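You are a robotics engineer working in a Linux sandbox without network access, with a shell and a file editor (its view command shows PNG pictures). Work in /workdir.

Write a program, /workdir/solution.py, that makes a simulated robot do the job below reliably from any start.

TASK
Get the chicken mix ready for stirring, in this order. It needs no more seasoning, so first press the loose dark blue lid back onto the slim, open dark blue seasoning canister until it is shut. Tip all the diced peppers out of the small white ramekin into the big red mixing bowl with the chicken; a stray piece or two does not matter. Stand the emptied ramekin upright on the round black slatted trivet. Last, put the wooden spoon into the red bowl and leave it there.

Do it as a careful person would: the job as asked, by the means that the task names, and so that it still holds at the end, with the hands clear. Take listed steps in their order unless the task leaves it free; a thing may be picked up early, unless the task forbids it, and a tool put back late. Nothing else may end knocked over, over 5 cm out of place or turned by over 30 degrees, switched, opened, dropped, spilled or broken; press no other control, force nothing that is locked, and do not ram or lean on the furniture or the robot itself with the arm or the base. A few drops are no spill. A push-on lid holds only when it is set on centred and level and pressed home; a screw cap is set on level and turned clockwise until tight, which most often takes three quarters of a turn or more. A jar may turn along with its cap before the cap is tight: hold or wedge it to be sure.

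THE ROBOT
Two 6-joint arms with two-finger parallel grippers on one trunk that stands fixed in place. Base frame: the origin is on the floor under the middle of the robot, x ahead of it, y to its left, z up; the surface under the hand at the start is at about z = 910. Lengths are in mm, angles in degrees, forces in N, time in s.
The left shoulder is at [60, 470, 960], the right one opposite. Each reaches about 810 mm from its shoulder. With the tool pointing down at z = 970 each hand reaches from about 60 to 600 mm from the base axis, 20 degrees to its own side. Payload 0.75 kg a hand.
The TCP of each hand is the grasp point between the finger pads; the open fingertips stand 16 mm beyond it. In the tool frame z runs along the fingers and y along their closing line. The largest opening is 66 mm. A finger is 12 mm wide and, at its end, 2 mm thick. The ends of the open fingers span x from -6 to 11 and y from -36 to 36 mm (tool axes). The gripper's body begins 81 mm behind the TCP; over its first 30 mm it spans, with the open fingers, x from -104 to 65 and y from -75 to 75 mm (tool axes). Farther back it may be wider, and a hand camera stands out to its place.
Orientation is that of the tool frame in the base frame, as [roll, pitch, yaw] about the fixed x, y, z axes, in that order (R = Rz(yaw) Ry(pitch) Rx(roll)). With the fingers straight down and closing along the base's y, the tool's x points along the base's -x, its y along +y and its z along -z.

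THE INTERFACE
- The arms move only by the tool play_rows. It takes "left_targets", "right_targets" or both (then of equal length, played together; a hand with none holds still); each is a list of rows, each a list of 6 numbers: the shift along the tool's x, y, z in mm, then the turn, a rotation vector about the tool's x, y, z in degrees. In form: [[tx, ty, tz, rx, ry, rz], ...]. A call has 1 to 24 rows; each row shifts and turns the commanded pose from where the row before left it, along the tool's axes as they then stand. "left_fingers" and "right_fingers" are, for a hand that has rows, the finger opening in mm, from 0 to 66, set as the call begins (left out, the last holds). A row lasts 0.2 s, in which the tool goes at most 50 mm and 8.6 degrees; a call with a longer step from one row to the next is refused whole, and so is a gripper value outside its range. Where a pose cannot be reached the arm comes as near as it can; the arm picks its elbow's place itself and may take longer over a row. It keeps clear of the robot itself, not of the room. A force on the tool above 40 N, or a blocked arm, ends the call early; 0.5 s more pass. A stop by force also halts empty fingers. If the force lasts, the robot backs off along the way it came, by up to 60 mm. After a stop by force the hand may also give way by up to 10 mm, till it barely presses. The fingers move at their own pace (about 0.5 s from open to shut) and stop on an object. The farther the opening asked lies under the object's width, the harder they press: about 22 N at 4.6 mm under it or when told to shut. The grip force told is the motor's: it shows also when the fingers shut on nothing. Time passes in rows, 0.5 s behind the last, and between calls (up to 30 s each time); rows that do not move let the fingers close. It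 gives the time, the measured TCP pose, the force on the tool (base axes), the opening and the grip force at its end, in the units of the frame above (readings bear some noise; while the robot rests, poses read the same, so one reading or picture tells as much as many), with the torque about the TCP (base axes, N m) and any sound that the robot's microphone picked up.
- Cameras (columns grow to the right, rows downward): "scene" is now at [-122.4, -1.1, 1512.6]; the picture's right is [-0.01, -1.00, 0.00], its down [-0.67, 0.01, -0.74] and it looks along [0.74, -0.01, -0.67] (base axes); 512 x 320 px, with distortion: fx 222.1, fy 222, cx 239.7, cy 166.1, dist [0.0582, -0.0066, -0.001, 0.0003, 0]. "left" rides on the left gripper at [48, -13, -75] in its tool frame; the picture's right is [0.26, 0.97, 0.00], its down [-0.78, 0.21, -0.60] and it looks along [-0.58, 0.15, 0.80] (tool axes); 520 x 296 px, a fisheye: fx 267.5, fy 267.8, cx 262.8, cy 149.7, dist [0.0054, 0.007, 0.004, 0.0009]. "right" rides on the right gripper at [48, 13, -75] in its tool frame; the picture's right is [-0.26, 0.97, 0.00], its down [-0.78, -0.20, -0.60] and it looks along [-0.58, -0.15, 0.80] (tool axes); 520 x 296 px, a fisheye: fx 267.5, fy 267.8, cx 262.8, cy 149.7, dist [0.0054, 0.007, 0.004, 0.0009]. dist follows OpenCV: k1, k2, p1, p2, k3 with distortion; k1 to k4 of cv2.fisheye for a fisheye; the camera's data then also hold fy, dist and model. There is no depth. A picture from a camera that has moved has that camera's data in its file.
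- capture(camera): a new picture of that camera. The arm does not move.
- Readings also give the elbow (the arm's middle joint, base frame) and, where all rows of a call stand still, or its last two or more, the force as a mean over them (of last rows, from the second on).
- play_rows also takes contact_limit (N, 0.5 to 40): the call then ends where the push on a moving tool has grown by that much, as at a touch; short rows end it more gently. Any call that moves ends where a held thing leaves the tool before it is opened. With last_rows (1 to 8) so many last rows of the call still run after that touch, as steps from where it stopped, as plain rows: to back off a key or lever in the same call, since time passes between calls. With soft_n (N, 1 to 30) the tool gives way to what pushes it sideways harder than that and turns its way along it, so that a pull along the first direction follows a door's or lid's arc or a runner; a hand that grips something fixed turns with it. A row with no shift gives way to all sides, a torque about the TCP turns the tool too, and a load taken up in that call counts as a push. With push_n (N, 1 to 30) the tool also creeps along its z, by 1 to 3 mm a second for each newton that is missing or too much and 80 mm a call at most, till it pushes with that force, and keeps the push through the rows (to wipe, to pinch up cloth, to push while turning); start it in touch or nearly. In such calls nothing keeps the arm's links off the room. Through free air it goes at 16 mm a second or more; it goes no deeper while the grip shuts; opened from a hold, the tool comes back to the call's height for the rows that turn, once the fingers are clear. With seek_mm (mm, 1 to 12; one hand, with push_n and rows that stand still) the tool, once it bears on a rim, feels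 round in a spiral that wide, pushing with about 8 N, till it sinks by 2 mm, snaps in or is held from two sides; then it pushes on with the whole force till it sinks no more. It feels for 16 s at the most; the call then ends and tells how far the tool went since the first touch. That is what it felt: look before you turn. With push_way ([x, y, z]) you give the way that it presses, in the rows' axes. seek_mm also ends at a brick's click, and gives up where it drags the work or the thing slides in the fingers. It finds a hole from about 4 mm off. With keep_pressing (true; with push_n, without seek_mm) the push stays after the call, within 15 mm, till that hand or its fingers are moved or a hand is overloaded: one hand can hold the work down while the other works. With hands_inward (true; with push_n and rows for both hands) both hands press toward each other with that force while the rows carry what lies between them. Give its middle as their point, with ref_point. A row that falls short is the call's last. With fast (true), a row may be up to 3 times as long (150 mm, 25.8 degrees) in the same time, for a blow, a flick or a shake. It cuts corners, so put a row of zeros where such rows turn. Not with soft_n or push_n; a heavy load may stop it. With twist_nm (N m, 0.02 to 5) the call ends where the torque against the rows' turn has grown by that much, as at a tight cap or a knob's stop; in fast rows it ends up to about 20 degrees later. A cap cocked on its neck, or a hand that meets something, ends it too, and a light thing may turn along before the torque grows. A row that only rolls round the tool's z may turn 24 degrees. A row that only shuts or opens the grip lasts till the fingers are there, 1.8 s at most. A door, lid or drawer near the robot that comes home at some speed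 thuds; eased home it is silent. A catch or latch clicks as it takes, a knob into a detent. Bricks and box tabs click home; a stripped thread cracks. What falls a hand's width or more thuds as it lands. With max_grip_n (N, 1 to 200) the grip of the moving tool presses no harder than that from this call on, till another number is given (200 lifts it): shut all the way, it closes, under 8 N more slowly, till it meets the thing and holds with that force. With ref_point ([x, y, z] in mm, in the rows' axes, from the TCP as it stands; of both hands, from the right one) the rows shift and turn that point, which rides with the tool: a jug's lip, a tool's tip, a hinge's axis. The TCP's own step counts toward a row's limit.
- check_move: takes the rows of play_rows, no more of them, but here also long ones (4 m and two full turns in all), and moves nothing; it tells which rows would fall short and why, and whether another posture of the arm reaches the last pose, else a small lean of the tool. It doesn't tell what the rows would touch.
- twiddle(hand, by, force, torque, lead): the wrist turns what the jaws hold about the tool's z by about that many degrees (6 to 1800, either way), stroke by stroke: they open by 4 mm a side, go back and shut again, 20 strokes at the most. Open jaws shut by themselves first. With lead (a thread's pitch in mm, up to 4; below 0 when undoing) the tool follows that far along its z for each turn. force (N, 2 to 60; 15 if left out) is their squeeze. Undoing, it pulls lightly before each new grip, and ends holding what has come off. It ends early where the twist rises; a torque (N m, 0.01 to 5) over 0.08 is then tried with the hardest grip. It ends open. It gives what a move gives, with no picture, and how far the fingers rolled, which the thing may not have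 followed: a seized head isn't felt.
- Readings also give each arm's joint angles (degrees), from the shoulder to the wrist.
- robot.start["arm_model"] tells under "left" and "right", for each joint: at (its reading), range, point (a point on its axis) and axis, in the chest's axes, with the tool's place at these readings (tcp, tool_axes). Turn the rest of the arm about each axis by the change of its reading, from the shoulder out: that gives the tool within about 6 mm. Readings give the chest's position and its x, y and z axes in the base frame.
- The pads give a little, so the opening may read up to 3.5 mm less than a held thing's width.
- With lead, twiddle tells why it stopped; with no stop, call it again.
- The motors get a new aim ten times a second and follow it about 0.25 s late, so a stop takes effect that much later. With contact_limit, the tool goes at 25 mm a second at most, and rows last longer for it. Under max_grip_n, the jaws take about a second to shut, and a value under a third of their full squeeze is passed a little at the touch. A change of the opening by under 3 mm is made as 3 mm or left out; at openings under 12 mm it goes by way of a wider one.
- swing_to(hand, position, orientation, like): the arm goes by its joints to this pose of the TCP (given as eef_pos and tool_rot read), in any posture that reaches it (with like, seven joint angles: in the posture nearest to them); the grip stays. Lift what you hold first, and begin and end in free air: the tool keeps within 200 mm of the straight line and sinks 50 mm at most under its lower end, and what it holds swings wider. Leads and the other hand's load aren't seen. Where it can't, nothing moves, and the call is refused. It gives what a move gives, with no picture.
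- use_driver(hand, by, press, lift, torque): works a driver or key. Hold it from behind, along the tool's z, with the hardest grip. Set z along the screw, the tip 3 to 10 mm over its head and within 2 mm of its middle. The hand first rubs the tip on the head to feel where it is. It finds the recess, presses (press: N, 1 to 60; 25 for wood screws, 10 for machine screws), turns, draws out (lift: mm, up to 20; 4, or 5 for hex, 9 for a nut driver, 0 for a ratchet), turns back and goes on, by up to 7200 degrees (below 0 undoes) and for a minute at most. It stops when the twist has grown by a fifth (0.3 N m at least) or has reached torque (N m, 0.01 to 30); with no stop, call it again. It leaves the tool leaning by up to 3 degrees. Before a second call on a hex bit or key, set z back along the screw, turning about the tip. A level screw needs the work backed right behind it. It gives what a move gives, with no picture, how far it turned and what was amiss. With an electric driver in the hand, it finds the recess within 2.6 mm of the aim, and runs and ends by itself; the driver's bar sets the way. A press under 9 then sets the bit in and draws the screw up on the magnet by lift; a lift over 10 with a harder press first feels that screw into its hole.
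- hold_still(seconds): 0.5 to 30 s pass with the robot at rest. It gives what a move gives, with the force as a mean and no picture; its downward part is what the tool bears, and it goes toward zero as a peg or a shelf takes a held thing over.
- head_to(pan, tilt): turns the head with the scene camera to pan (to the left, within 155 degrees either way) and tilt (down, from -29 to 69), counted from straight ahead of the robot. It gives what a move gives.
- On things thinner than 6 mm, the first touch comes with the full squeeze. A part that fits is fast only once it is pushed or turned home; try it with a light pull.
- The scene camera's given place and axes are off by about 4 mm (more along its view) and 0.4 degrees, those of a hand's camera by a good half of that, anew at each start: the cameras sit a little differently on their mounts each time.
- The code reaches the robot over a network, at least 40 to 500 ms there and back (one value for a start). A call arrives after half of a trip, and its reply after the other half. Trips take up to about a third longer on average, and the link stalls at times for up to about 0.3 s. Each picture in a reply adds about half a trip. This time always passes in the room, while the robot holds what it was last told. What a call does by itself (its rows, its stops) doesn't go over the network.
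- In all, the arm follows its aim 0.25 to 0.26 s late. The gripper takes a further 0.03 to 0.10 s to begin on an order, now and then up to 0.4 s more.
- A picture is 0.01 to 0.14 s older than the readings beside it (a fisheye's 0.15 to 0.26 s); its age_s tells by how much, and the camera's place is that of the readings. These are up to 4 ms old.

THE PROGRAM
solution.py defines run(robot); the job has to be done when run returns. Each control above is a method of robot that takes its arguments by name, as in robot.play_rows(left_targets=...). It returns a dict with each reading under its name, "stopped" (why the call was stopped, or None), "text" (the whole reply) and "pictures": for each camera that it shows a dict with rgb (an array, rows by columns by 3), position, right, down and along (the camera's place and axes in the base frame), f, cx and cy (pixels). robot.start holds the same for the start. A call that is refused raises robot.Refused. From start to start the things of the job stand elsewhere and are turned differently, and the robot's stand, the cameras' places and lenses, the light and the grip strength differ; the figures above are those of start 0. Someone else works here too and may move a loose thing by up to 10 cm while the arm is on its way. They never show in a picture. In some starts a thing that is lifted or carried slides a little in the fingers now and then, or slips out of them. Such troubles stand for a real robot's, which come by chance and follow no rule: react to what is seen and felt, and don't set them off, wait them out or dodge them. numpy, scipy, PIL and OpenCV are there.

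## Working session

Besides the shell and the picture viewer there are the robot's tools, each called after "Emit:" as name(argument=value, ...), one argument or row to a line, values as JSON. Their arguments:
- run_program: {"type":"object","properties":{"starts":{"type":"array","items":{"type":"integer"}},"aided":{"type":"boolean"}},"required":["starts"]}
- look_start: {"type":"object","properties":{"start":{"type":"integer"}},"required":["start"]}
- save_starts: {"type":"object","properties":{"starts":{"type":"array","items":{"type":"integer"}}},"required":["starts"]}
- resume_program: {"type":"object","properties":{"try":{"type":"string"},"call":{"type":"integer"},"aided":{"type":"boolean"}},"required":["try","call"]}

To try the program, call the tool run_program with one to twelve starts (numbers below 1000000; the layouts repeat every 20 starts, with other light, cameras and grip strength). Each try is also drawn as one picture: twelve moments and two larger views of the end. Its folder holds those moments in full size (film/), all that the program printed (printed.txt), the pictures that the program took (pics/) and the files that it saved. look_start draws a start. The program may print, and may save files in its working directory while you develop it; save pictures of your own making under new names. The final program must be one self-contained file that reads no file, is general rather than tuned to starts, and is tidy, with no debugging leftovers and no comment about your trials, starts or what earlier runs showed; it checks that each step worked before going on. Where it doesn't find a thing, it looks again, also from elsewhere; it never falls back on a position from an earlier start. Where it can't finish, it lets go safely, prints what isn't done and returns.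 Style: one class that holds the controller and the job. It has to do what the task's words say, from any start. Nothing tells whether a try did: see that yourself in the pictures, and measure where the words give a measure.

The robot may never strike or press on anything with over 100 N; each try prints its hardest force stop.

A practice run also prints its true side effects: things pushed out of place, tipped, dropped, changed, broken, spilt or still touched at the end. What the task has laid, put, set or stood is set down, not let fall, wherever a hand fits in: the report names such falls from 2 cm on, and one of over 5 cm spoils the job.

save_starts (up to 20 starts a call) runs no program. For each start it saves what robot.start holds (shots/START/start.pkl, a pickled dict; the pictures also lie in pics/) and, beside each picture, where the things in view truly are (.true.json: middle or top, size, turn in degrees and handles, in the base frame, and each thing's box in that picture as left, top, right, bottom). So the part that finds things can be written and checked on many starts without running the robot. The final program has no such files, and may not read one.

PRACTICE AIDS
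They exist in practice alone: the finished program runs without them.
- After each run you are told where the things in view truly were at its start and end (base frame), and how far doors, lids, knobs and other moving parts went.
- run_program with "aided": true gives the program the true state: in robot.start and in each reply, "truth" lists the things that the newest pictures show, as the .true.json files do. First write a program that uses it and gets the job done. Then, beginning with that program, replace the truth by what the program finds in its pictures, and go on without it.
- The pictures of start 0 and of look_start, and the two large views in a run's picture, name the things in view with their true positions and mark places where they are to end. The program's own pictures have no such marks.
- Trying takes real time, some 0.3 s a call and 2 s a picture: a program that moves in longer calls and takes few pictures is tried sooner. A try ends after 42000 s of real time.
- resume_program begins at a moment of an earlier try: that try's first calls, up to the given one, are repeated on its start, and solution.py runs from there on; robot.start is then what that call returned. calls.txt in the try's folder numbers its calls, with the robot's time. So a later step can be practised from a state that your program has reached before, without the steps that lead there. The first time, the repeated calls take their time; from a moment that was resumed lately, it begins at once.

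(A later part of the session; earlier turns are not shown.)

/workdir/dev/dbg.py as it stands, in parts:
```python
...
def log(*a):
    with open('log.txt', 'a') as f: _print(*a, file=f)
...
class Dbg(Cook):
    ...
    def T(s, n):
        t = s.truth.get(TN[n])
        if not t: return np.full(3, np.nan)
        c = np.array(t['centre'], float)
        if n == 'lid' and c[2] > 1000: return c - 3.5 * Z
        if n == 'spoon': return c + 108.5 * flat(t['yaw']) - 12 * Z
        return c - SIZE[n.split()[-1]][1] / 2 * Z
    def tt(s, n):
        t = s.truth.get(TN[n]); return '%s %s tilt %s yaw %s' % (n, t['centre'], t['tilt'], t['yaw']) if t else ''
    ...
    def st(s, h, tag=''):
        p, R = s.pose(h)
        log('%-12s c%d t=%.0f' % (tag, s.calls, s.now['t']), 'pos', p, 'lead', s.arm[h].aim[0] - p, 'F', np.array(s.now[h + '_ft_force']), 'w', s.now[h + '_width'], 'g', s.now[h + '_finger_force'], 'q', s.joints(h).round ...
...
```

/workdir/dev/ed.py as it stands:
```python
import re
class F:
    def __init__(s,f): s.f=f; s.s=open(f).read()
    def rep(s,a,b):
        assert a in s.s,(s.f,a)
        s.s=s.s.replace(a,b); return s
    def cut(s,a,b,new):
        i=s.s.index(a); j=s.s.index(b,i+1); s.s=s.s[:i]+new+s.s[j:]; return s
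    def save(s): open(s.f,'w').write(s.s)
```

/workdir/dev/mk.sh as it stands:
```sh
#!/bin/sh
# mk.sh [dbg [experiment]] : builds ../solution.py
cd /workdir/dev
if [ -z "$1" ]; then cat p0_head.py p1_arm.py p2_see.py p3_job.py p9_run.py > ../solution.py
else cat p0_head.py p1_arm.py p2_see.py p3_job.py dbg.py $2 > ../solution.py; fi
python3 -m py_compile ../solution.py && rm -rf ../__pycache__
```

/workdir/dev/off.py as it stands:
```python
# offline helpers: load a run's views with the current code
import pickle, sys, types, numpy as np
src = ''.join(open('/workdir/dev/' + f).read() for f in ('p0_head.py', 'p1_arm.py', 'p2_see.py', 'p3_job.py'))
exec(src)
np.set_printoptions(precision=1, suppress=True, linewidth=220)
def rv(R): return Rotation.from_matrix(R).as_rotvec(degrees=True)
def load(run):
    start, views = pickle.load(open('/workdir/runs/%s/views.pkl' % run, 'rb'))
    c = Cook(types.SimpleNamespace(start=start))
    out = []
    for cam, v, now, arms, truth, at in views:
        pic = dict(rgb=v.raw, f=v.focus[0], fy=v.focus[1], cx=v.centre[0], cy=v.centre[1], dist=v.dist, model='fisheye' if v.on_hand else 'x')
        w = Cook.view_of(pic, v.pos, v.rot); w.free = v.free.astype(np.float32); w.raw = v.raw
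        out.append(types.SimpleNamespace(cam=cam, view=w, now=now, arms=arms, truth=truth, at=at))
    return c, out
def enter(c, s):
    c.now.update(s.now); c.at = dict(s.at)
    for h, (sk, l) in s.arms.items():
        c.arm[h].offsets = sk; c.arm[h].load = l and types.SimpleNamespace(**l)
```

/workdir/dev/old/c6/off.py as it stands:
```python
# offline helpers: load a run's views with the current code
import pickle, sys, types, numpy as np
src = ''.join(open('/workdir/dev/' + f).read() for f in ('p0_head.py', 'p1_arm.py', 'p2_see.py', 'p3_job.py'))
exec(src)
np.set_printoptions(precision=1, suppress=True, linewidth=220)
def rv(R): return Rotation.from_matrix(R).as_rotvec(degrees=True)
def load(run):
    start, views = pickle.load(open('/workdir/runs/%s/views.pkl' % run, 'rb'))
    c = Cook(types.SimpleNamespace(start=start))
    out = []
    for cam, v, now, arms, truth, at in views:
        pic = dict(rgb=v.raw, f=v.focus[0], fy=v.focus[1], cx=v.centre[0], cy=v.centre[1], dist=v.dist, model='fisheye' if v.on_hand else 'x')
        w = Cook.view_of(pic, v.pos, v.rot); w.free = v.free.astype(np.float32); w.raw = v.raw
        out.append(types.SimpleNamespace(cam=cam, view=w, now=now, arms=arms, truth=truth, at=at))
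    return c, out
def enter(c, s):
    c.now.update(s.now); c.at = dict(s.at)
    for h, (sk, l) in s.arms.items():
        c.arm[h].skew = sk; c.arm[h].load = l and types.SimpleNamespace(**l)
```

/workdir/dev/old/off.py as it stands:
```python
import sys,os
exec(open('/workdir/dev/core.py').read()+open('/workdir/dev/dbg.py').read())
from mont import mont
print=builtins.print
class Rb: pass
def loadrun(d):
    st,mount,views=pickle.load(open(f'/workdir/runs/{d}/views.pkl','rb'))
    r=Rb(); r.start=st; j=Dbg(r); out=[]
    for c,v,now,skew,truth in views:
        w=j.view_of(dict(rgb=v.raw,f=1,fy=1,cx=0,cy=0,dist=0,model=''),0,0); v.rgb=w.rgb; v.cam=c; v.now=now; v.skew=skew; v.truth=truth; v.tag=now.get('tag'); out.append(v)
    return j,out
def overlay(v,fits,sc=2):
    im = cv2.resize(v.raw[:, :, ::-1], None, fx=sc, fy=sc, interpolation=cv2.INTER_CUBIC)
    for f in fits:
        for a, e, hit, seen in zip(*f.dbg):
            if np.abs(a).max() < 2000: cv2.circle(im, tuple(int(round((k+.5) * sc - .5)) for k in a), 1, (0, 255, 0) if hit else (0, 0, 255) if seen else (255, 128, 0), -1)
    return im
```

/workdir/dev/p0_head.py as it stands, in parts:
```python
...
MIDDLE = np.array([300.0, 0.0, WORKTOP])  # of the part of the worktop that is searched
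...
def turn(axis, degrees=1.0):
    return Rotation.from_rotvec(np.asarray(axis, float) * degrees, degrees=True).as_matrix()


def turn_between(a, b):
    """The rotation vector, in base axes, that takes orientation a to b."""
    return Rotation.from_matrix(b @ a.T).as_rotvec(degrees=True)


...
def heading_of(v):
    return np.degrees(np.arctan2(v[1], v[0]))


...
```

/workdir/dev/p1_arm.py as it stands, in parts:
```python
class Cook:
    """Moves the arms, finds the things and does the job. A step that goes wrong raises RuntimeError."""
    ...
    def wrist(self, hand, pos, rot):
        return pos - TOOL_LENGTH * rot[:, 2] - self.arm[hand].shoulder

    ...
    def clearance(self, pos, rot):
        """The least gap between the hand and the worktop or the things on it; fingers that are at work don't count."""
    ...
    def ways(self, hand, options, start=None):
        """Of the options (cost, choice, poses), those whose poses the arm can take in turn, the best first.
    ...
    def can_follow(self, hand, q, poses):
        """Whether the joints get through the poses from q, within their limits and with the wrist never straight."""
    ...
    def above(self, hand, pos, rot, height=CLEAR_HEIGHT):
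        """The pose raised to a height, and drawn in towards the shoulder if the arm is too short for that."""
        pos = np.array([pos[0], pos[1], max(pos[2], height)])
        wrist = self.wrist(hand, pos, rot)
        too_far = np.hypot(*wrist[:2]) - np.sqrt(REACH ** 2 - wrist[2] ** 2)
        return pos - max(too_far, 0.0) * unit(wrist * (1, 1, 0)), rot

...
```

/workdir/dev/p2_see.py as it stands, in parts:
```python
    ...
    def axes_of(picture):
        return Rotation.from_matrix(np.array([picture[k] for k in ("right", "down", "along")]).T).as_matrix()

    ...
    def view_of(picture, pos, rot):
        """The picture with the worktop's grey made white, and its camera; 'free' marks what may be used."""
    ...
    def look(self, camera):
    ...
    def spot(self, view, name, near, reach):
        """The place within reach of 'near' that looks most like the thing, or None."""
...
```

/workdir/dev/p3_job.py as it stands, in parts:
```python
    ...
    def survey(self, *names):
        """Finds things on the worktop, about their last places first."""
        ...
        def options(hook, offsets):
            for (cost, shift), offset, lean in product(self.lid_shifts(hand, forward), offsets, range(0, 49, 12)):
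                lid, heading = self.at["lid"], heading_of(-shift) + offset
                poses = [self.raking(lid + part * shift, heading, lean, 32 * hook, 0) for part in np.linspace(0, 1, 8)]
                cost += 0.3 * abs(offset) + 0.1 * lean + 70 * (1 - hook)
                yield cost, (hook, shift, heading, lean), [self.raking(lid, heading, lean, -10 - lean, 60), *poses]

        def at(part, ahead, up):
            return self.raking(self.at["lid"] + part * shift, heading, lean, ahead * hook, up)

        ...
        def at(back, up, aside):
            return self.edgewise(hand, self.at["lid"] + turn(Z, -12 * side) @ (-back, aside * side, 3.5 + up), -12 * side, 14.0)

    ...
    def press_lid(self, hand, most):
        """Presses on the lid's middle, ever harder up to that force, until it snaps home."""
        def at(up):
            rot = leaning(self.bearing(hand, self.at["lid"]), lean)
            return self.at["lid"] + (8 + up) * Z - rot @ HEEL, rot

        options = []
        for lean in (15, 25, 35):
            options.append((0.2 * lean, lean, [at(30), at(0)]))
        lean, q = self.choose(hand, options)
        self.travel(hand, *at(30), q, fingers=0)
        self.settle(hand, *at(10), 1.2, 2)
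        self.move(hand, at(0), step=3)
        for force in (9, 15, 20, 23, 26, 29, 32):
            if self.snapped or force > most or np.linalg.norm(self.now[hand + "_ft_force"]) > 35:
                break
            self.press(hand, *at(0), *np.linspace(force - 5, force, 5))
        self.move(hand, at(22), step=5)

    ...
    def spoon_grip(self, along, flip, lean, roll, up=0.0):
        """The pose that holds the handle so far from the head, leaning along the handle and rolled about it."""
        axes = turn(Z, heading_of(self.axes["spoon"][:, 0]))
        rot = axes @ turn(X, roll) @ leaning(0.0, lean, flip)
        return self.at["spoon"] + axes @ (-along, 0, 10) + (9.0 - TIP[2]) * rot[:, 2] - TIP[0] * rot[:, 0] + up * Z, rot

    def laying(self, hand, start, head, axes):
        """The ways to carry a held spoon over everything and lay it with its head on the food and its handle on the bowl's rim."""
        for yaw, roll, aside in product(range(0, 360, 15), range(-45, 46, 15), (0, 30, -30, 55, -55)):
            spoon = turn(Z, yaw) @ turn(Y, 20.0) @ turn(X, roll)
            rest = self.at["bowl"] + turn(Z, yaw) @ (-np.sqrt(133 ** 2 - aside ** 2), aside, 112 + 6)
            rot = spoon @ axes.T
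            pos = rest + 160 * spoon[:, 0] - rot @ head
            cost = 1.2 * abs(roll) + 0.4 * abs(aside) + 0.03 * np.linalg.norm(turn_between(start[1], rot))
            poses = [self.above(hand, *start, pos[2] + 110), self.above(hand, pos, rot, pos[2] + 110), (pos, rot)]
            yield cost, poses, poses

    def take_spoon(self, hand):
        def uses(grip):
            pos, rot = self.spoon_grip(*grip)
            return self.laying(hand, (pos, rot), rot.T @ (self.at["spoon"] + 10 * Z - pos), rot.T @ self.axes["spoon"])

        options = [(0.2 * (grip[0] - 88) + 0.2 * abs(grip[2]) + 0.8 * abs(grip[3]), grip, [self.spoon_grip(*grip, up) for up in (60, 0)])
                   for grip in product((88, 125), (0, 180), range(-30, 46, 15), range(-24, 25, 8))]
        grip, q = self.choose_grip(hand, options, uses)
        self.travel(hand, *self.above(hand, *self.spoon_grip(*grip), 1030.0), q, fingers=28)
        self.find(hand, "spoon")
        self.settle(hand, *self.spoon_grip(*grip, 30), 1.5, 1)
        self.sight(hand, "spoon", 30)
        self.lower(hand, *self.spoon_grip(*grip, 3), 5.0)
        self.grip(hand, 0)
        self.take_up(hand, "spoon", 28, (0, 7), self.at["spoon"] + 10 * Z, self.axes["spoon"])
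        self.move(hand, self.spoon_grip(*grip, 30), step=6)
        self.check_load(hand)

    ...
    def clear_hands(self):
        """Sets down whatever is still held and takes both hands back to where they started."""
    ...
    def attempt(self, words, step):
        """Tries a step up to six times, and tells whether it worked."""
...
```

```bash
cd /workdir; cat runs/085_start1013/log.txt; for r in 054_start8 056_start22 064_start79 076_start1001 082_start1001; do echo == $r; grep -B4 -A3 "STOP.*left hand" runs/$r/log.txt | cut -c1-200; done
```

```text
start 6.5 33.4 [313.4, 178.7, 981.6] [2.1, -2.5, -13.6]
0 t 206.4 6.5 33.0 [312.9, 179.2, 995.8] [3.3, -1.7, -13.5] None [([352.0, 192.0, 962.0], 5)]
1 t 207.5 6.5 32.3 [312.6, 178.9, 1010.7] [2.2, -2.8, -14.4] None [([352.0, 191.0, 976.0], 5)]
2 t 208.6 6.5 32.9 [312.6, 179.1, 1025.2] [2.0, -1.4, -14.6] None [([353.0, 192.0, 991.0], 5)]
3 t 209.6 6.5 33.0 [312.9, 178.9, 1039.8] [3.3, -2.1, -14.2] None [([353.0, 192.0, 1006.0], 5)]
4 t 210.6 6.5 32.6 [312.4, 179.5, 1054.9] [2.9, -2.3, -14.0] None [([353.0, 193.0, 1021.0], 5)]
5 t 211.7 11.6 0.1 [313.3, 179.8, 1072.6] [3.1, -2.6, -9.2] None [([278.0, 119.0, 948.0], 16)]
6 t 213.2 0.0 25.4 [312.7, 179.7, 1080.9] [-1.3, 0.2, -2.2] stopped in row 1 (left hand): the held thing left the tool; the commanded pose is now the measured one [([263.0, 117.0, 939.0], 0)]
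== 054_start8
 sight v24 ramekin [362.6 198.3 908.8] err [ 2.6  8.3 -1.2] off [-0.9  0.3  0.2 -0.6  1.   0.8] score 0.93 match 0.96/1
 grip 0      c102 t=174 pos [395.5 230.2 961.6] lead [ 0.2 -4.4  2.4] F [-0.3  0.6  8. ] w 7.2 g 29.0 q [ 28  -6 129  51  22 114]
   move miss [-0.   1.  -6.5]
 load v25 ramekin [ 1.9 45.2  4.7] tilt [-6.8 -1.9] at [362.3 201.  970.4] w 6.1 g 29.3 match 1.00/1 | true ramekin [363.0, 194.0, 944.0] tilt 7 yaw -90.0 
   STOP 105 play_rows stopped in row 5 (left hand): the held thing left the tool; the commanded pose is now the 
PRINT could not tip the peppers into the bowl: stopped in row 5 (left hand): the held thing left the tool; the commanded pose is now the measured one
 grip 18     c107 t=182 pos [ 394.7  232.8 1037.4] lead [-1.3 -5.4  5.1] F [ 2.8 -0.9  4.2] w 18.0 g 0.0 q [ 27 -13 119  30  36 136]
   move miss [ 1.7 -0.4  7. ]
== 056_start22
 sight v28 ramekin [355.8 287.2 909.5] err [-4.2 -2.8 -0.5] off [-0.8  0.5  0.1  1.4  1.   0.2] score 0.92 match 1.00/1
 grip 0      c141 t=219 pos [328.3 250.9 960.6] lead [-1.9 -6.7  5. ] F [-2.2 -2.2  6.5] w 7.7 g 33.0 q [  45  -20  143  -38   16 -134]
   move miss [-2.6  0.5 -6.2]
 load v29 ramekin [  2.  -43.7  -0.9] tilt [1.2 5. ] at [347.7 288.3 975.1] w 7.4 g 32.8 match 1.00/2 | true ramekin [351.0, 288.0, 947.0] tilt 5 yaw -85.0 
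   STOP 144 play_rows stopped in row 6 (left hand): the held thing left the tool; the commanded pose is now the 
PRINT could not tip the peppers into the bowl: stopped in row 6 (left hand): the held thing left the tool; the commanded pose is now the measured one
 grip 18     c146 t=226 pos [ 324.   252.  1052.5] lead [-0.3 -3.8  6.6] F [ 2.9 -1.6  4.7] w 18.0 g 0.1 q [  45  -28  129  -17   37 -156]
   move miss [-1.2 -0.   5.6]
== 064_start79
   move miss [ 0.7 -1.5  3.8]
 grip 0      c100 t=150 pos [331.3 255.5 963. ] lead [-2.8 -4.8  0.3] F [-1.4 -1.8 10.7] w 7.7 g 24.7 q [  44  -20  143  -36   16 -137]
   move miss [-1.7  0.6 -6.3]
 load v24 ramekin [  1.8 -44.2   1.7] tilt [1.4 5. ] at [352.6 294.5 973. ] w 7.0 g 25.3 match 1.00/1 | true ramekin [353.0, 289.0, 945.0] tilt 5 yaw -87.0 
   STOP 103 play_rows stopped in row 6 (left hand): the held thing left the tool; the commanded pose is now the 
PRINT could not tip the peppers into the bowl: stopped in row 6 (left hand): the held thing left the tool; the commanded pose is now the measured one
 grip 18     c105 t=157 pos [ 328.2  257.1 1056.9] lead [-2.2 -4.4  3.7] F [ 0.7  1.8 -1.4] w 18.0 g 0.1 q [  44  -28  129  -16   37 -156]
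   move miss [0.1 0.1 5.2]
== 076_start1001
 sight v36 ramekin [351.5 184.6 910.1] err [-8.5 -5.4  0.1] off [ 1.3 -0.1  0.1  0.1  0.7 -0.6] score 0.86 match 1.00/1
 grip 0      c147 t=208 pos [309.4 170.  963.2] lead [ 2.7  4.3 -3.7] F [ 1.8 -1.1  3.9] w 6.4 g 27.6 q [  43  -11  134 -131  -20  -63]
   move miss [-1.1  1.2 -5.1]
 load v37 ramekin [  1.1 -43.8   2.3] tilt [4.3 3.8] at [346.8 188.1 973.9] w 6.1 g 28.1 match 1.00/2 | true ramekin [353.0, 192.0, 946.0] tilt 7 yaw -87.0 
   STOP 150 play_rows stopped in row 6 (left hand): the held thing left the tool; the commanded pose is now the 
PRINT could not tip the peppers into the bowl: stopped in row 6 (left hand): the held thing left the tool; the commanded pose is now the measured one
 grip 18     c152 t=214 pos [ 305.   172.9 1051.1] lead [ 5.2  5.5 -1.1] F [-1.8 -1.2 -3.2] w 17.9 g 0.2 q [  43  -19  122 -154  -37  -37]
   move miss [-0.2  1.   7.8]
== 082_start1001
 sight v21 ramekin [353.7 142.3 910.2] err [-8.3 -4.7  0.2] off [ 1.1  0.1 -0.  -0.1  0.6 -0.6] score 0.00 match 0.95/1
 grip 0      c92 t=182 pos [311.3 130.9 963.1] lead [ 2.7  4.2 -2.9] F [-1.1  0.2  3.3] w 6.7 g 28.0 q [  47   -5  128 -133  -20  -61]
   move miss [-0.2  1.3 -4.1]
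 load v22 ramekin [  5.6 -44.4   0.9] tilt [-0.2  2.8] at [351.6 144.2 980. ] w 5.4 g 28.0 match 1.00/1 | true ramekin [359.0, 148.0, 952.0] tilt 4 yaw -110.0 
   STOP 96 play_rows stopped in row 5 (left hand): the held thing left the tool; the commanded pose is now the 
PRINT could not tip: stopped in row 5 (left hand): the held thing left the tool; the commanded pose is now the measured one
 grip 18     c97 t=189 pos [ 308.7  131.2 1045.2] lead [ 4.7  5.7 -1.1] F [-1.2  0.1  0.8] w 17.9 g 0.0 q [  47  -12  117 -152  -35  -39]
   move miss [ 0.  -0.2  8.9]
```

```bash
cd /workdir/dev; ls ../shots | tr '\n' ' ' | cut -c1-400; echo; grep -h -A0 "grip choice" ../runs/*_start{15,35,55,75,95}/log.txt 2>/dev/null | tail -20; cat > t_sp15.py <<'EOF'
exec(open('off.py').read())
import time
start=pickle.load(open('../shots/15/start.pkl','rb'))
c=Cook(types.SimpleNamespace(start=start)); c.edge=320
rng=np.random.default_rng(0)
class Stop(Exception): pass
def travel(*a,**k): raise Stop
c.travel=travel
og=c.choose_grip
def cg(h,o,u):
    g,q=og(h,o,u); print('   grip',g,'span %.0f'%np.linalg.norm(c.wrist(h,*c.spoon_grip(*g))),end=' ')
    cost,poses,_=next(c.ways(h,u(g),q)); print('lay cost %.0f'%cost,[round(np.linalg.norm(c.wrist(h,*p))) for p in poses],end=' '); return g,q
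c.choose_grip=cg
for k in range(14):
    e=rng.normal(0,6,3)*(1,1,0)*(k>0)
    c.at=dict(canister=np.array([500,-180,910.])+e,bowl=np.array([500,50,910.])+e,trivet=np.array([440,460,910.])+e,ramekin=np.array([440,460,928.])+e,spoon=np.array([639,-353,910.])+e)
    c.axes['spoon']=turn(Z,-89+rng.normal(0,2)*(k>0)); t=time.time()
    try: c.take_spoon('right')
    except Stop: print('ok',e,'%.1f'%(time.time()-t))
    except RuntimeError as x: print(x,e,'%.1f'%(time.time()-t))
EOF
python3 t_sp15.py
```

```text
0 1 10 11 12 13 14 15 16 17 18 19 2 20 200 201 202 203 204 205 206 207 208 209 21 210 211 212 213 214 215 216 217 218 219 22 220 221 222 223 224 225 226 227 228 229 23 230 231 232 233 234 235 236 237 238 239 24 240 241 242 243 244 245 246 247 248 249 25 250 251 252 253 254 255 256 257 258 259 26 27 28 29 3 30 31 32 33 34 35 36 37 38 39 4 40 41 42 43 44 45 46 47 48 49 5 50 51 52 53 54 55 56 57 58 5

 grip choice [-42.   1.] [  16.  -17.  126. -147.  -35.  -47.] 0.5s
--
 grip choice [ 88 180 -30  24] [ 11.  38.  54.  29.  63. -95.] 1.7s
--
 grip choice [-43.   1.] [  17.  -20.  128. -147.  -35.  -47.] 0.5s
--
 grip choice [ 88 180 -15  24] [ 17.  34.  58.  10.  62. -82.] 2.5s
--
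 grip choice [ 88 180 -30  24] [ 12.  39.  53.  28.  62. -92.] 1.5s
--
 grip choice [-42.   1.] [  16.  -17.  125. -147.  -34.  -47.] 0.5s
--
 grip choice [ 88 180 -30  24] [ 13.  38.  55.  28.  60. -91.] 2.3s
--
 grip choice [ 88 180 -30  24] [  9.  37.  56.  30.  63. -97.] 3.0s
--
 grip choice [ 88 180 -30  24] [ 10.  38.  55.  29.  62. -94.] 2.5s
   grip (88, 180, -30, 24) span 531 lay cost 179 [545, 545, 581] ok [ 0. -0.  0.] 3.3
   grip (88, 180, -30, 24) span 528 lay cost 178 [545, 545, 581] ok [-3.2  2.2  0. ] 4.1
   grip (88, 180, -15, 24) span 533 lay cost 144 [545, 545, 585] ok [-4.2 -7.6 -0. ] 4.3
   grip (88, 180, -15, 24) span 527 lay cost 139 [545, 545, 584] ok [-14.   -1.3  -0. ] 4.8
   grip (88, 180, -15, 24) span 533 lay cost 162 [545, 545, 590] ok [-3.3 -1.9  0. ] 4.4
   grip (88, 180, -30, 24) span 531 lay cost 199 [545, 545, 587] ok [-0.8  8.2 -0. ] 3.2
   grip (88, 180, -30, 24) span 536 lay cost 192 [545, 545, 585] ok [ 5.4  0.6 -0. ] 2.9
   grip (88, 180, -30, 24) span 528 lay cost 177 [545, 545, 580] ok [-2.7  1.3 -0. ] 3.9
   grip (88, 180, -30, 24) span 530 lay cost 185 [545, 545, 583] ok [-1.   3.2  0. ] 3.5
   grip (88, 180, -15, 24) span 532 lay cost 163 [545, 545, 590] ok [-3.9 -0.8  0. ] 4.8
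   grip (88, 180, -30, 24) span 525 lay cost 186 [545, 545, 583] ok [-7.6  9.1  0. ] 4.1
   grip (88, 180, -15, 24) span 536 lay cost 174 [545, 545, 593] ok [ 1.6 -1.9  0. ] 3.9
   grip (88, 180, -30, 24) span 542 lay cost 227 [545, 545, 594] ok [10.8  7.9  0. ] 2.6
   grip (88, 180, -30, 24) span 531 lay cost 189 [545, 545, 584] ok [-0.   3.9 -0. ] 3.1
```

```bash
cd /workdir/dev; cat > t_sp15b.py <<'EOF'
exec(open('off.py').read())
start=pickle.load(open('../shots/15/start.pkl','rb'))
c=Cook(types.SimpleNamespace(start=start)); c.edge=320; h='right'
c.at=dict(canister=np.array([500,-180,910.]),bowl=np.array([500,50,910.]),trivet=np.array([440,460,910.]),ramekin=np.array([440,460,928.]),spoon=np.array([639,-353,910.]))
c.axes['spoon']=turn(Z,-89)
res=[]
for grip in product((70,88,125),(0,180),range(-45,46,15),(16,24,32)):
    pos,rot=c.spoon_grip(*grip); s0=np.linalg.norm(c.wrist(h,pos,rot))
    if s0>580 or c.clearance(pos,rot)<3: continue
    qs=[q for _,_,q in c.ways(h,[(0,0,[c.spoon_grip(*grip,u) for u in (60,0)])])]
    if not qs: continue
    head,axes=rot.T@(c.at['spoon']+10*Z-pos),rot.T@c.axes['spoon']
    for far,pitch in ((160,20),(185,17)):
        opts=[]
        for yaw,roll,aside in product(range(0,360,15),range(-45,46,15),(0,30,-30,55,-55)):
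            sp=turn(Z,yaw)@turn(Y,pitch)@turn(X,roll)
            rest=c.at['bowl']+turn(Z,yaw)@(-np.sqrt(133**2-aside**2),aside,118)
            r=sp@axes.T; p=rest+far*sp[:,0]-r@head
            s=np.linalg.norm(c.wrist(h,p,r))
            if s<595: opts.append((s+.3*abs(roll),s,yaw,roll,aside,p,r))
        opts.sort(key=lambda o:o[0])
        for _,s,yaw,roll,aside,p,r in opts:
            g=c.clearance(p,r)
            if g>5 and any(c.can_follow(h,q,[c.above(h,pos,rot,p[2]+110),c.above(h,p,r,p[2]+110),(p,r)]) for q in qs):
                res.append((max(s,s0),grip,round(s0),far,round(s),yaw,roll,aside,round(g))); break
res.sort(key=lambda r:r[0])
for r in res[:45]: print(r[1:])
EOF
python3 t_sp15b.py
```

```text
((125, 180, -45, 16), 556, 185, 569, 255, -15, -55, 5)
((70, 180, -30, 24), 528, 185, 570, 210, -30, 30, 6)
((70, 180, -30, 32), 503, 185, 574, 240, -30, -30, 8)
((70, 180, -30, 16), 553, 185, 575, 240, -15, -30, 8)
((88, 0, 15, 24), 575, 160, 487, 330, 30, -55, 6)
((70, 180, -30, 16), 553, 160, 576, 210, -15, 55, 5)
((70, 180, -30, 32), 503, 160, 577, 210, -30, 55, 6)
((88, 180, -30, 24), 531, 185, 583, 255, -15, -30, 9)
((70, 180, -30, 24), 528, 160, 584, 210, -15, 55, 8)
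((88, 180, -30, 32), 506, 185, 587, 255, -15, 0, 8)
((88, 180, -30, 16), 556, 185, 588, 225, 0, 55, 9)
((88, 180, -30, 32), 506, 160, 588, 255, -30, -55, 6)
((88, 180, -30, 16), 556, 160, 590, 255, -15, -55, 7)
((88, 180, -15, 16), 566, 185, 593, 285, 15, 0, 6)
((88, 180, -15, 24), 539, 160, 593, 300, 0, -30, 5)
((70, 180, -15, 32), 507, 185, 594, 270, -15, -30, 8)
```

```bash
cd /workdir/dev; cat > t_sp15c.py <<'EOF'
exec(open('off.py').read())
start=pickle.load(open('../shots/15/start.pkl','rb'))
c=Cook(types.SimpleNamespace(start=start)); c.edge=320; h='right'
print(c.arm[h].limits.T)
c.at=dict(canister=np.array([500,-180,910.]),bowl=np.array([500,50,910.]),trivet=np.array([440,460,910.]),ramekin=np.array([440,460,928.]),spoon=np.array([639,-353,910.]))
c.axes['spoon']=turn(Z,-89)
for grip in product((88,),(0,180),range(-30,31,15),(24,32,40)):
    pos,rot=c.spoon_grip(*grip); s0=np.linalg.norm(c.wrist(h,pos,rot))
    qs=[q for _,_,q in c.ways(h,[(0,0,[c.spoon_grip(*grip,u) for u in (60,0)])])]
    head,axes=rot.T@(c.at['spoon']+10*Z-pos),rot.T@c.axes['spoon']
    far,pitch=160,20
    opts=[]
    for yaw,roll,aside in product(range(0,360,15),range(-45,46,15),(0,30,-30,55,-55)):
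        sp=turn(Z,yaw)@turn(Y,pitch)@turn(X,roll)
        rest=c.at['bowl']+turn(Z,yaw)@(-np.sqrt(133**2-aside**2),aside,118)
        r=sp@axes.T; p=rest+far*sp[:,0]-r@head
        s=np.linalg.norm(c.wrist(h,p,r)); g=c.clearance(p,r)
        if g>3: opts.append((max(s,545)+.5*abs(roll),round(s),yaw,roll,aside,round(g),p,r))
    opts.sort(key=lambda o:o[0])
    ok=next((o[1:6] for o in opts[:60] if any(c.can_follow(h,q,[c.above(h,pos,rot,o[6][2]+110),c.above(h,o[6],o[7],o[6][2]+110),(o[6],o[7])]) for q in qs)),None)
    print(grip,round(s0),'gap %.0f'%c.clearance(pos,rot),[q.round() for q in qs],opts and opts[0][1:6],'|',ok)
EOF
python3 t_sp15c.py
```

```text
[[-175. -104.    2. -175. -105. -175.]
 [ 175.   70.  178.  175.  126.  175.]]
(88, 0, -30, 24) 530 gap 20 [array([11., 34., 62., 30., 59., 83.]), array([  11.,   34.,   62., -150.,  -59.,  -97.])] [] | None
(88, 0, -30, 32) 506 gap 11 [array([11., 30., 72., 34., 48., 75.]), array([  11.,   30.,   72., -146.,  -48., -105.])] [] | None
(88, 0, -30, 40) 484 gap 2 [] [] | None
(88, 0, -15, 24) 538 gap 30 [array([ 16.,  34.,  58.,  10.,  61., 100.])] (617, 285, 0, 0, 9) | (617, 285, 0, 0, 9)
(88, 0, -15, 32) 511 gap 20 [array([17., 29., 69.,  8., 48., 98.])] (611, 285, -15, -30, 7) | (611, 285, -15, -30, 7)
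(88, 0, -15, 40) 486 gap 10 [array([18., 25., 79.,  7., 34., 97.])] (615, 285, -15, 0, 8) | (615, 285, -15, 0, 8)
(88, 0, 0, 24) 553 gap 32 [array([ 22.,  38.,  49.,  -9.,  70., 113.])] (608, 315, 0, -30, 11) | (608, 315, 0, -30, 11)
(88, 0, 0, 32) 526 gap 22 [array([ 23.,  32.,  63., -14.,  56., 117.]), array([ 23.,  32.,  63., 166., -56., -63.])] (608, 315, 0, 0, 5) | (608, 315, 0, 0, 5)
(88, 0, 0, 40) 501 gap 12 [array([ 24.,  28.,  73., -22.,  43., 124.]), array([ 24.,  28.,  73., 158., -43., -56.])] (609, 315, 0, 30, 9) | (605, 315, -15, -30, 10)
(88, 0, 15, 24) 575 gap 7 [array([ 27.,  47.,  35., -24.,  84., 119.]), array([ 27.,  47.,  35., 156., -84., -61.])] (536, 330, 15, -55, 3) | (536, 330, 15, -55, 3)
(88, 0, 15, 32) 550 gap 2 [] (534, 0, 15, -55, 5) | None
(88, 0, 15, 40) 527 gap -11 [] (532, 330, 0, -55, 4) | None
(88, 0, 30, 24) 601 gap -2 [] (531, 0, 15, -55, 8) | None
(88, 0, 30, 32) 580 gap -8 [] (551, 345, 0, -55, 5) | None
(88, 0, 30, 40) 560 gap -12 [] (529, 0, 0, -55, 9) | None
(88, 180, -30, 24) 531 gap 18 [array([ 11.,  34.,  62.,  30.,  59., -96.]), array([  11.,   34.,   62., -150.,  -59.,   84.])] (581, 195, -30, 55, 4) | (581, 195, -30, 55, 4)
(88, 180, -30, 32) 506 gap 9 [array([  12.,   29.,   72.,   33.,   47., -104.]), array([  12.,   29.,   72., -147.,  -47.,   76.])] (588, 255, -30, -55, 6) | (588, 255, -30, -55, 6)
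(88, 180, -30, 40) 483 gap 0 [] (583, 195, -45, 55, 5) | None
(88, 180, -15, 24) 539 gap 22 [array([ 17.,  35.,  57.,   9.,  62., -80.])] (593, 300, 0, -30, 5) | (593, 300, 0, -30, 5)
(88, 180, -15, 32) 512 gap 7 [array([ 18.,  29.,  69.,   8.,  48., -81.])] (596, 300, 0, 0, 6) | (596, 300, 0, 0, 6)
(88, 180, -15, 40) 487 gap -6 [] (590, 300, -15, -30, 4) | None
(88, 180, 0, 24) 555 gap 27 [array([ 23.,  39.,  48.,  -9.,  71., -67.])] (609, 315, 0, -30, 12) | (611, 330, 0, -30, 12)
(88, 180, 0, 32) 528 gap 20 [array([ 24.,  32.,  62., -14.,  56., -62.]), array([ 24.,  32.,  62., 166., -56., 118.])] (581, 315, 0, -30, 5) | (581, 315, 0, -30, 5)
(88, 180, 0, 40) 503 gap 9 [array([ 25.,  28.,  73., -22.,  44., -55.]), array([ 25.,  28.,  73., 158., -44., 125.])] (609, 330, 0, 30, 8) | (609, 330, 0, 30, 8)
(88, 180, 15, 24) 577 gap 3 [] (511, 0, 30, -55, 5) | None
(88, 180, 15, 32) 553 gap -2 [] (532, 0, 15, -55, 5) | None
(88, 180, 15, 40) 529 gap -12 [] (533, 330, 0, -55, 3) | None
(88, 180, 30, 24) 604 gap -1 [] (529, 0, 15, -55, 8) | None
(88, 180, 30, 32) 583 gap -7 [] (549, 0, 0, -55, 5) | None
(88, 180, 30, 40) 563 gap -11 [] (526, 0, 0, -55, 8) | None
```

```bash
cd /workdir/dev; python3 - <<'EOF'
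from ed import *
f=F('p3_job.py')
f.rep('''        for yaw, roll, aside in product(range(0, 360, 15), range(-45, 46, 15), (0, 30, -30, 55, -55)):
            spoon = turn(Z, yaw) @ turn(Y, 20.0) @ turn(X, roll)
''','''        for yaw, roll, aside, inside in product(range(0, 360, 15), range(-45, 46, 15), (0, 30, -30, 55, -55), (160, 185)):
            spoon = turn(Z, yaw) @ turn(Y, np.degrees(np.arcsin(55 / inside))) @ turn(X, roll)
''').rep('''rest + 160 * spoon[:, 0]''','''rest + inside * spoon[:, 0]''').rep(
'''cost = 1.2 * abs(roll) + 0.4 * abs(aside) + 0.03''','''cost = 1.2 * abs(roll) + 0.4 * abs(aside) + inside - 160 + 0.03''').rep(
'''        options = [(0.2 * (grip[0] - 88) + 0.2 * abs(grip[2]) + 0.8 * abs(grip[3]), grip, [self.spoon_grip(*grip, up) for up in (60, 0)])
                   for grip in product((88, 125), (0, 180), range(-30, 46, 15), range(-24, 25, 8))]
''','''        options = []
        for (along, cost), flip, lean, roll in product(((88, 0), (125, 7), (70, 20)), (0, 180), range(-30, 46, 15), range(-24, 25, 8)):
            grip = along, flip, lean, roll
            options.append((cost + 0.2 * abs(lean) + 0.8 * abs(roll), grip, [self.spoon_grip(*grip, up) for up in (60, 0)]))
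''').save()
EOF
sed -i 's/e=rng.normal(0,6,3)/e=rng.normal(4,10,3)/' t_sp15.py; python3 t_sp15.py; cat e3.py
```

```text
   grip (70, 180, -30, 24) span 528 lay cost 150 [545, 545, 578] ok [0. 0. 0.] 11.8
   grip (70, 180, -30, 24) span 528 lay cost 166 [545, 545, 582] ok [-1.4  7.6  0. ] 12.1
   grip (88, 180, -30, 24) span 526 lay cost 144 [545, 545, 574] ok [-3.  -8.7 -0. ] 14.2
   grip (70, 180, -30, 16) span 534 lay cost 105 [545, 545, 576] ok [-19.3   1.8  -0. ] 15.3
   grip (70, 180, -30, 24) span 527 lay cost 149 [545, 545, 577] ok [-1.4  0.8  0. ] 13.1
   grip (70, 180, -30, 24) span 534 lay cost 201 [545, 545, 583] ok [ 2.7 17.7 -0. ] 8.9
   grip (70, 180, -30, 24) span 540 lay cost 191 [545, 545, 580] ok [13.   4.9 -0. ] 8.3
   grip (70, 180, -30, 24) span 528 lay cost 164 [545, 545, 582] ok [-0.6  6.2 -0. ] 10.3
   grip (70, 180, -30, 24) span 532 lay cost 179 [545, 545, 586] ok [2.4 9.4 0. ] 9.7
   grip (70, 180, -30, 24) span 527 lay cost 152 [545, 545, 578] ok [-2.5  2.7  0. ] 13.5
   grip (70, 180, -30, 24) span 523 lay cost 182 [545, 545, 587] ok [-8.6 19.1  0. ] 13.0
   grip (70, 180, -30, 24) span 536 lay cost 166 [545, 545, 582] ok [6.6 0.9 0. ] 11.7
   grip (70, 180, -30, 24) span 551 lay cost 246 [545, 545, 595] ok [22.  17.2  0. ] 4.4
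   grip (70, 180, -30, 24) span 534 lay cost 186 [545, 545, 588] ok [ 4.  10.6 -0. ] 9.5
class EXP(Dbg):
    def run(s):
        for w, st in (('tip', s.tip_peppers), ('stand', s.stand_ramekin), ('spoon', s.lay_spoon)):
            try: st()
            except RuntimeError as e: log('FAIL', w, e); s.clear_hands()
        s.clear_hands()
```

```bash
cd /workdir/dev; sed -e 's/product((70,88,125),(0,180),range(-45,46,15),(16,24,32))/product((88,125,150,175),(0,180),range(-45,16,15),(16,24,32))/' -e 's/((160,20),(185,17))/((160,20),)/' t_sp15b.py > t_sp15d.py; time python3 t_sp15d.py
```

```text
((88, 0, 15, 24), 575, 160, 487, 330, 30, -55, 6)
((175, 180, -30, 16), 576, 160, 563, 315, 15, -55, 9)
((150, 0, -15, 24), 557, 160, 587, 315, 0, -55, 9)
((88, 180, -30, 32), 506, 160, 588, 255, -30, -55, 6)
((88, 180, -30, 16), 556, 160, 590, 255, -15, -55, 7)
((88, 180, -15, 24), 539, 160, 593, 300, 0, -30, 5)
real	0m2.381s
user	0m2.479s
sys	0m0.064s
```

```bash
cd /workdir/dev; sed -e "s/^start=/src=src.replace('over + 30','over + 38'); exec(src)\nstart=/" t_sp15b.py > t_sp15d.py; python3 t_sp15d.py | head -20; python3 - <<'EOF'
exec(open('/workdir/dev/off.py').read())
import json,cv2
start=pickle.load(open('/workdir/shots/15/start.pkl','rb')); c=Cook(types.SimpleNamespace(start=start))
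import glob
for P in sorted(glob.glob('/workdir/runs/084_start1015/pics/*_scene.png'))[-3:]:
    pic=json.load(open(P[:-3]+'json')); pic['rgb']=cv2.imread(P)[:,:,::-1]; pic.setdefault('model','x')
    v=c.view_of(pic,np.array(pic['position']),c.axes_of(pic))
    b=c.spot(v,'bowl',MIDDLE,700); s=c.spot(v,'spoon',MIDDLE,700); print(b.pos,s.pos,heading_of(s.rot[:,0]))
EOF
```

```text
((125, 180, -45, 16), 556, 185, 569, 255, -15, -55, 7)
((70, 180, -30, 24), 528, 185, 570, 210, -30, 30, 6)
((88, 0, 15, 24), 575, 160, 487, 330, 30, -55, 6)
((70, 180, -30, 16), 553, 160, 576, 210, -15, 55, 5)
((70, 180, -30, 32), 503, 185, 576, 240, -15, 30, 8)
((70, 180, -30, 16), 553, 185, 577, 240, 0, 30, 8)
((70, 180, -30, 32), 503, 160, 577, 210, -30, 55, 6)
((125, 180, -45, 24), 536, 185, 578, 255, -15, -30, 5)
((70, 180, -15, 32), 507, 185, 579, 285, 0, 0, 7)
((70, 180, -15, 16), 562, 185, 582, 285, 15, 0, 7)
((70, 180, -30, 24), 528, 160, 584, 210, -15, 55, 8)
((88, 0, 0, 32), 526, 185, 585, 315, 15, 30, 5)
((88, 180, -30, 24), 531, 185, 586, 240, 0, 55, 8)
((88, 180, -30, 32), 506, 185, 587, 255, -15, 0, 16)
((88, 180, -30, 16), 556, 185, 588, 225, 0, 55, 10)
((70, 180, -15, 32), 507, 160, 588, 285, 0, 0, 6)
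((88, 180, -30, 32), 506, 160, 588, 255, -30, -55, 6)
((70, 180, 15, 32), 545, 185, 589, 330, 15, 30, 5)
((88, 180, -30, 16), 556, 160, 590, 255, -15, -55, 7)
((88, 180, -30, 24), 531, 160, 590, 270, 0, 0, 8)
[517.4  60.8 910. ] [ 667.  -352.5  910. ] -88.33233850959493
[517.4  60.8 910. ] [ 666.7 -352.4  910. ] -88.4126732001483
[517.3  61.  910. ] [ 666.8 -352.6  910. ] -88.32099093252975
```

```bash
cd /workdir/dev; sed -e 's/((160,20),(185,17))/((160,20),(160,28),(160,35))/' -e 's/p=rest+far\*sp\[:,0\]/p=rest+far*(turn(Z,yaw)@turn(Y,20))[:,0]/' -e 's/round(s0),far,/round(s0),pitch,/' -e 's/product((70,88,125)/product((88,125)/' -e 's/range(-45,46,15),(16,24,32))/range(-30,46,15),(8,16,24))/' t_sp15b.py > t_sp15d.py; python3 t_sp15d.py | head -24
```

```text
((125, 180, -15, 24), 550, 35, 548, 300, 15, -30, 5)
((88, 180, 0, 24), 555, 35, 553, 300, 15, -30, 8)
((88, 180, -30, 24), 531, 35, 555, 255, -15, -30, 7)
((88, 180, 0, 24), 555, 28, 556, 315, 15, -30, 7)
((88, 180, -30, 16), 556, 35, 563, 255, 0, 0, 6)
((125, 180, -30, 16), 563, 35, 555, 270, 0, -55, 8)
((125, 180, -30, 24), 538, 35, 564, 270, 0, -30, 8)
((88, 180, -15, 24), 539, 35, 565, 285, 0, -30, 10)
((88, 0, 0, 24), 553, 35, 570, 300, 0, -55, 7)
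((88, 180, -15, 16), 566, 35, 574, 285, 15, 0, 12)
((88, 180, -30, 24), 531, 28, 574, 255, -15, -30, 8)
((125, 180, -15, 24), 550, 28, 575, 300, 0, -55, 8)
((88, 0, 15, 24), 575, 20, 487, 330, 30, -55, 6)
((88, 0, 15, 24), 575, 35, 546, 315, 15, -55, 6)
((88, 0, 0, 24), 553, 28, 579, 300, 0, -55, 5)
((88, 180, -15, 24), 539, 28, 579, 285, 0, -30, 8)
((88, 180, -30, 16), 556, 28, 580, 225, 0, 55, 9)
((125, 180, -30, 24), 538, 28, 585, 270, -15, -55, 7)
((125, 180, -30, 16), 563, 28, 587, 285, 15, 0, 6)
((88, 180, -15, 16), 566, 28, 587, 285, 15, 0, 12)
((88, 180, -30, 16), 556, 20, 590, 255, -15, -55, 7)
((88, 0, 15, 24), 575, 28, 592, 330, 15, 0, 12)
((88, 180, -15, 24), 539, 20, 593, 300, 0, -30, 5)
((125, 0, -15, 16), 575, 35, 594, 285, 15, 0, 11)
```

```bash
cd /workdir/dev; python3 - <<'EOF'
from ed import *
f=F('p3_job.py')
f.rep('''        for yaw, roll, aside, inside in product(range(0, 360, 15), range(-45, 46, 15), (0, 30, -30, 55, -55), (160, 185)):
            spoon = turn(Z, yaw) @ turn(Y, np.degrees(np.arcsin(55 / inside))) @ turn(X, roll)
            rest = self.at["bowl"] + turn(Z, yaw) @ (-np.sqrt(133 ** 2 - aside ** 2), aside, 112 + 6)
            rot = spoon @ axes.T
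            pos = rest + inside * spoon[:, 0] - rot @ head
            cost = 1.2 * abs(roll) + 0.4 * abs(aside) + inside - 160 + 0.03 * np.linalg.norm(turn_between(start[1], rot))
            poses = [self.above(hand, *start, pos[2] + 110), self.above(hand, pos, rot, pos[2] + 110), (pos, rot)]
            yield cost, poses, poses
''','''        for yaw, roll, steeper in product(range(0, 360, 15), range(-45, 46, 15), (0, 10)):  # a steeper spoon reaches farther
            rot = turn(Z, yaw) @ turn(Y, 20.0 + steeper) @ turn(X, roll) @ axes.T
            cost = 1.2 * abs(roll) + 6 * steeper + 0.03 * np.linalg.norm(turn_between(start[1], rot))
            for aside in (0, 30, -30, 55, -55):
                pos = self.at["bowl"] + turn(Z, yaw) @ (150 - np.sqrt(133 ** 2 - aside ** 2), aside, 63) - rot @ head
                poses = [self.above(hand, *start, pos[2] + 110), self.above(hand, pos, rot, pos[2] + 110), (pos, rot)]
                yield cost + 0.4 * abs(aside), poses, poses
''').rep('''        options = []
        for (along, cost), flip, lean, roll in product(((88, 0), (125, 7), (70, 20)), (0, 180), range(-30, 46, 15), range(-24, 25, 8)):
            grip = along, flip, lean, roll
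            options.append((cost + 0.2 * abs(lean) + 0.8 * abs(roll), grip, [self.spoon_grip(*grip, up) for up in (60, 0)]))
''','''        options = []
        for along, flip, lean, roll in product((88, 125), (0, 180), range(-30, 46, 15), range(-24, 25, 8)):
            grip = along, flip, lean, roll
            options.append((0.2 * (along - 88 + abs(lean)) + 0.8 * abs(roll), grip, [self.spoon_grip(*grip, up) for up in (60, 0)]))
''').save()
EOF
sed -i 's/e=rng.normal(4,10,3)/e=rng.normal(12,13,3)/' t_sp15.py; sed -i "s/print('lay cost %.0f'%cost,/print('lay cost %.0f pitch %.0f'%(cost,-np.degrees(np.arcsin((poses[2][1]@c.spoon_grip(*g)[1].T@c.axes['spoon'])[2,0]))),/" t_sp15.py; python3 t_sp15.py
```

```text
   grip (88, 180, -30, 24) span 531 lay cost 166 pitch 30 [545, 545, 569] ok [0. 0. 0.] 4.2
   grip (88, 180, -30, 24) span 539 lay cost 214 pitch 30 [545, 545, 584] ok [ 5.  16.7  0. ] 3.7
   grip (88, 180, -30, 24) span 532 lay cost 163 pitch 30 [545, 545, 567] ok [ 2.9 -4.5  0. ] 4.5
   grip (88, 180, -15, 24) span 526 lay cost 152 pitch 30 [545, 545, 571] ok [-18.2   9.2  -0. ] 6.3
   grip (88, 180, -30, 24) span 537 lay cost 192 pitch 30 [545, 545, 577] ok [4.9 7.9 0. ] 4.0
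   grip (125, 180, -15, 24) span 569 lay cost 213 pitch 30 [545, 545, 581] ok [10.3 29.8  0. ] 2.5
   grip (88, 180, -30, 24) span 556 lay cost 249 pitch 30 [545, 545, 593] ok [23.7 13.2  0. ] 1.7
   grip (88, 180, -30, 24) span 539 lay cost 211 pitch 30 [545, 545, 583] ok [ 6.  14.9 -0. ] 3.6
   grip (88, 180, -30, 24) span 544 lay cost 232 pitch 30 [545, 545, 589] ok [ 9.9 19.   0. ] 3.4
   grip (88, 180, -30, 24) span 536 lay cost 195 pitch 30 [545, 545, 578] ok [ 3.5 10.3  0. ] 4.8
   grip (88, 180, -30, 24) span 533 lay cost 235 pitch 30 [545, 545, 590] ok [-4.4 31.7  0. ] 3.6
   grip (88, 180, -30, 24) span 547 lay cost 214 pitch 30 [545, 545, 584] ok [15.4  7.9  0. ] 3.5
the right hand has no grip that would serve [35.4 29.1  0. ] 0.6
   grip (88, 180, -30, 24) span 546 lay cost 241 pitch 30 [545, 545, 591] ok [11.9 20.5 -0. ] 3.2
```

```bash
cd /workdir/dev; sed -i 's/range(-45, 46, 15), (0, 10)):/range(-45, 46, 15), (0, 8, 16)):/' p3_job.py; python3 t_sp15.py; cat > e23.py <<'EOF'
class EXP(Dbg):
    def lower(s, hand, pos, rot, *a):
        l = s.arm[hand].load
        log('LOWER span %.0f' % np.linalg.norm(s.wrist(hand, pos, rot)), l and 'pitch %.0f' % -np.degrees(np.arcsin((rot @ l.rot)[2, 0])))
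        super().lower(hand, pos, rot, *a); s.st(hand, 'LOWERED'); s.look('scene'); log('LOWERED', s.tt('spoon'))
    def run(s):
        s.survey('canister', 'trivet'); s.edge = s.at['trivet'][0] - 120
        s.attempt('spoon', s.lay_spoon); s.clear_hands()
EOF
./mk.sh dbg e23.py
```

```text
   grip (88, 180, -30, 24) span 531 lay cost 141 pitch 28 [545, 545, 572] ok [0. 0. 0.] 6.8
   grip (88, 180, -30, 24) span 539 lay cost 192 pitch 28 [545, 545, 587] ok [ 5.  16.7  0. ] 5.7
   grip (88, 180, -30, 24) span 532 lay cost 137 pitch 28 [545, 545, 571] ok [ 2.9 -4.5  0. ] 6.1
   grip (88, 180, -30, 24) span 515 lay cost 128 pitch 28 [545, 545, 567] ok [-18.2   9.2  -0. ] 8.9
   grip (88, 180, -30, 24) span 537 lay cost 168 pitch 28 [545, 545, 581] ok [4.9 7.9 0. ] 7.6
   grip (88, 180, -30, 24) span 547 lay cost 241 pitch 36 [545, 545, 581] ok [10.3 29.8  0. ] 4.2
   grip (88, 180, -30, 24) span 556 lay cost 229 pitch 36 [545, 545, 577] ok [23.7 13.2  0. ] 2.7
   grip (88, 180, -30, 24) span 539 lay cost 189 pitch 28 [545, 545, 587] ok [ 6.  14.9 -0. ] 5.2
   grip (88, 180, -30, 24) span 544 lay cost 211 pitch 28 [545, 545, 592] ok [ 9.9 19.   0. ] 5.2
   grip (88, 180, -30, 24) span 536 lay cost 171 pitch 28 [545, 545, 582] ok [ 3.5 10.3  0. ] 7.0
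   grip (88, 180, -30, 24) span 533 lay cost 213 pitch 28 [545, 545, 593] ok [-4.4 31.7  0. ] 5.3
   grip (88, 180, -30, 24) span 547 lay cost 193 pitch 28 [545, 545, 588] ok [15.4  7.9  0. ] 5.3
the right hand has no grip that would serve [35.4 29.1  0. ] 0.9
   grip (88, 180, -30, 24) span 546 lay cost 221 pitch 28 [545, 545, 595] ok [11.9 20.5 -0. ] 4.5
```

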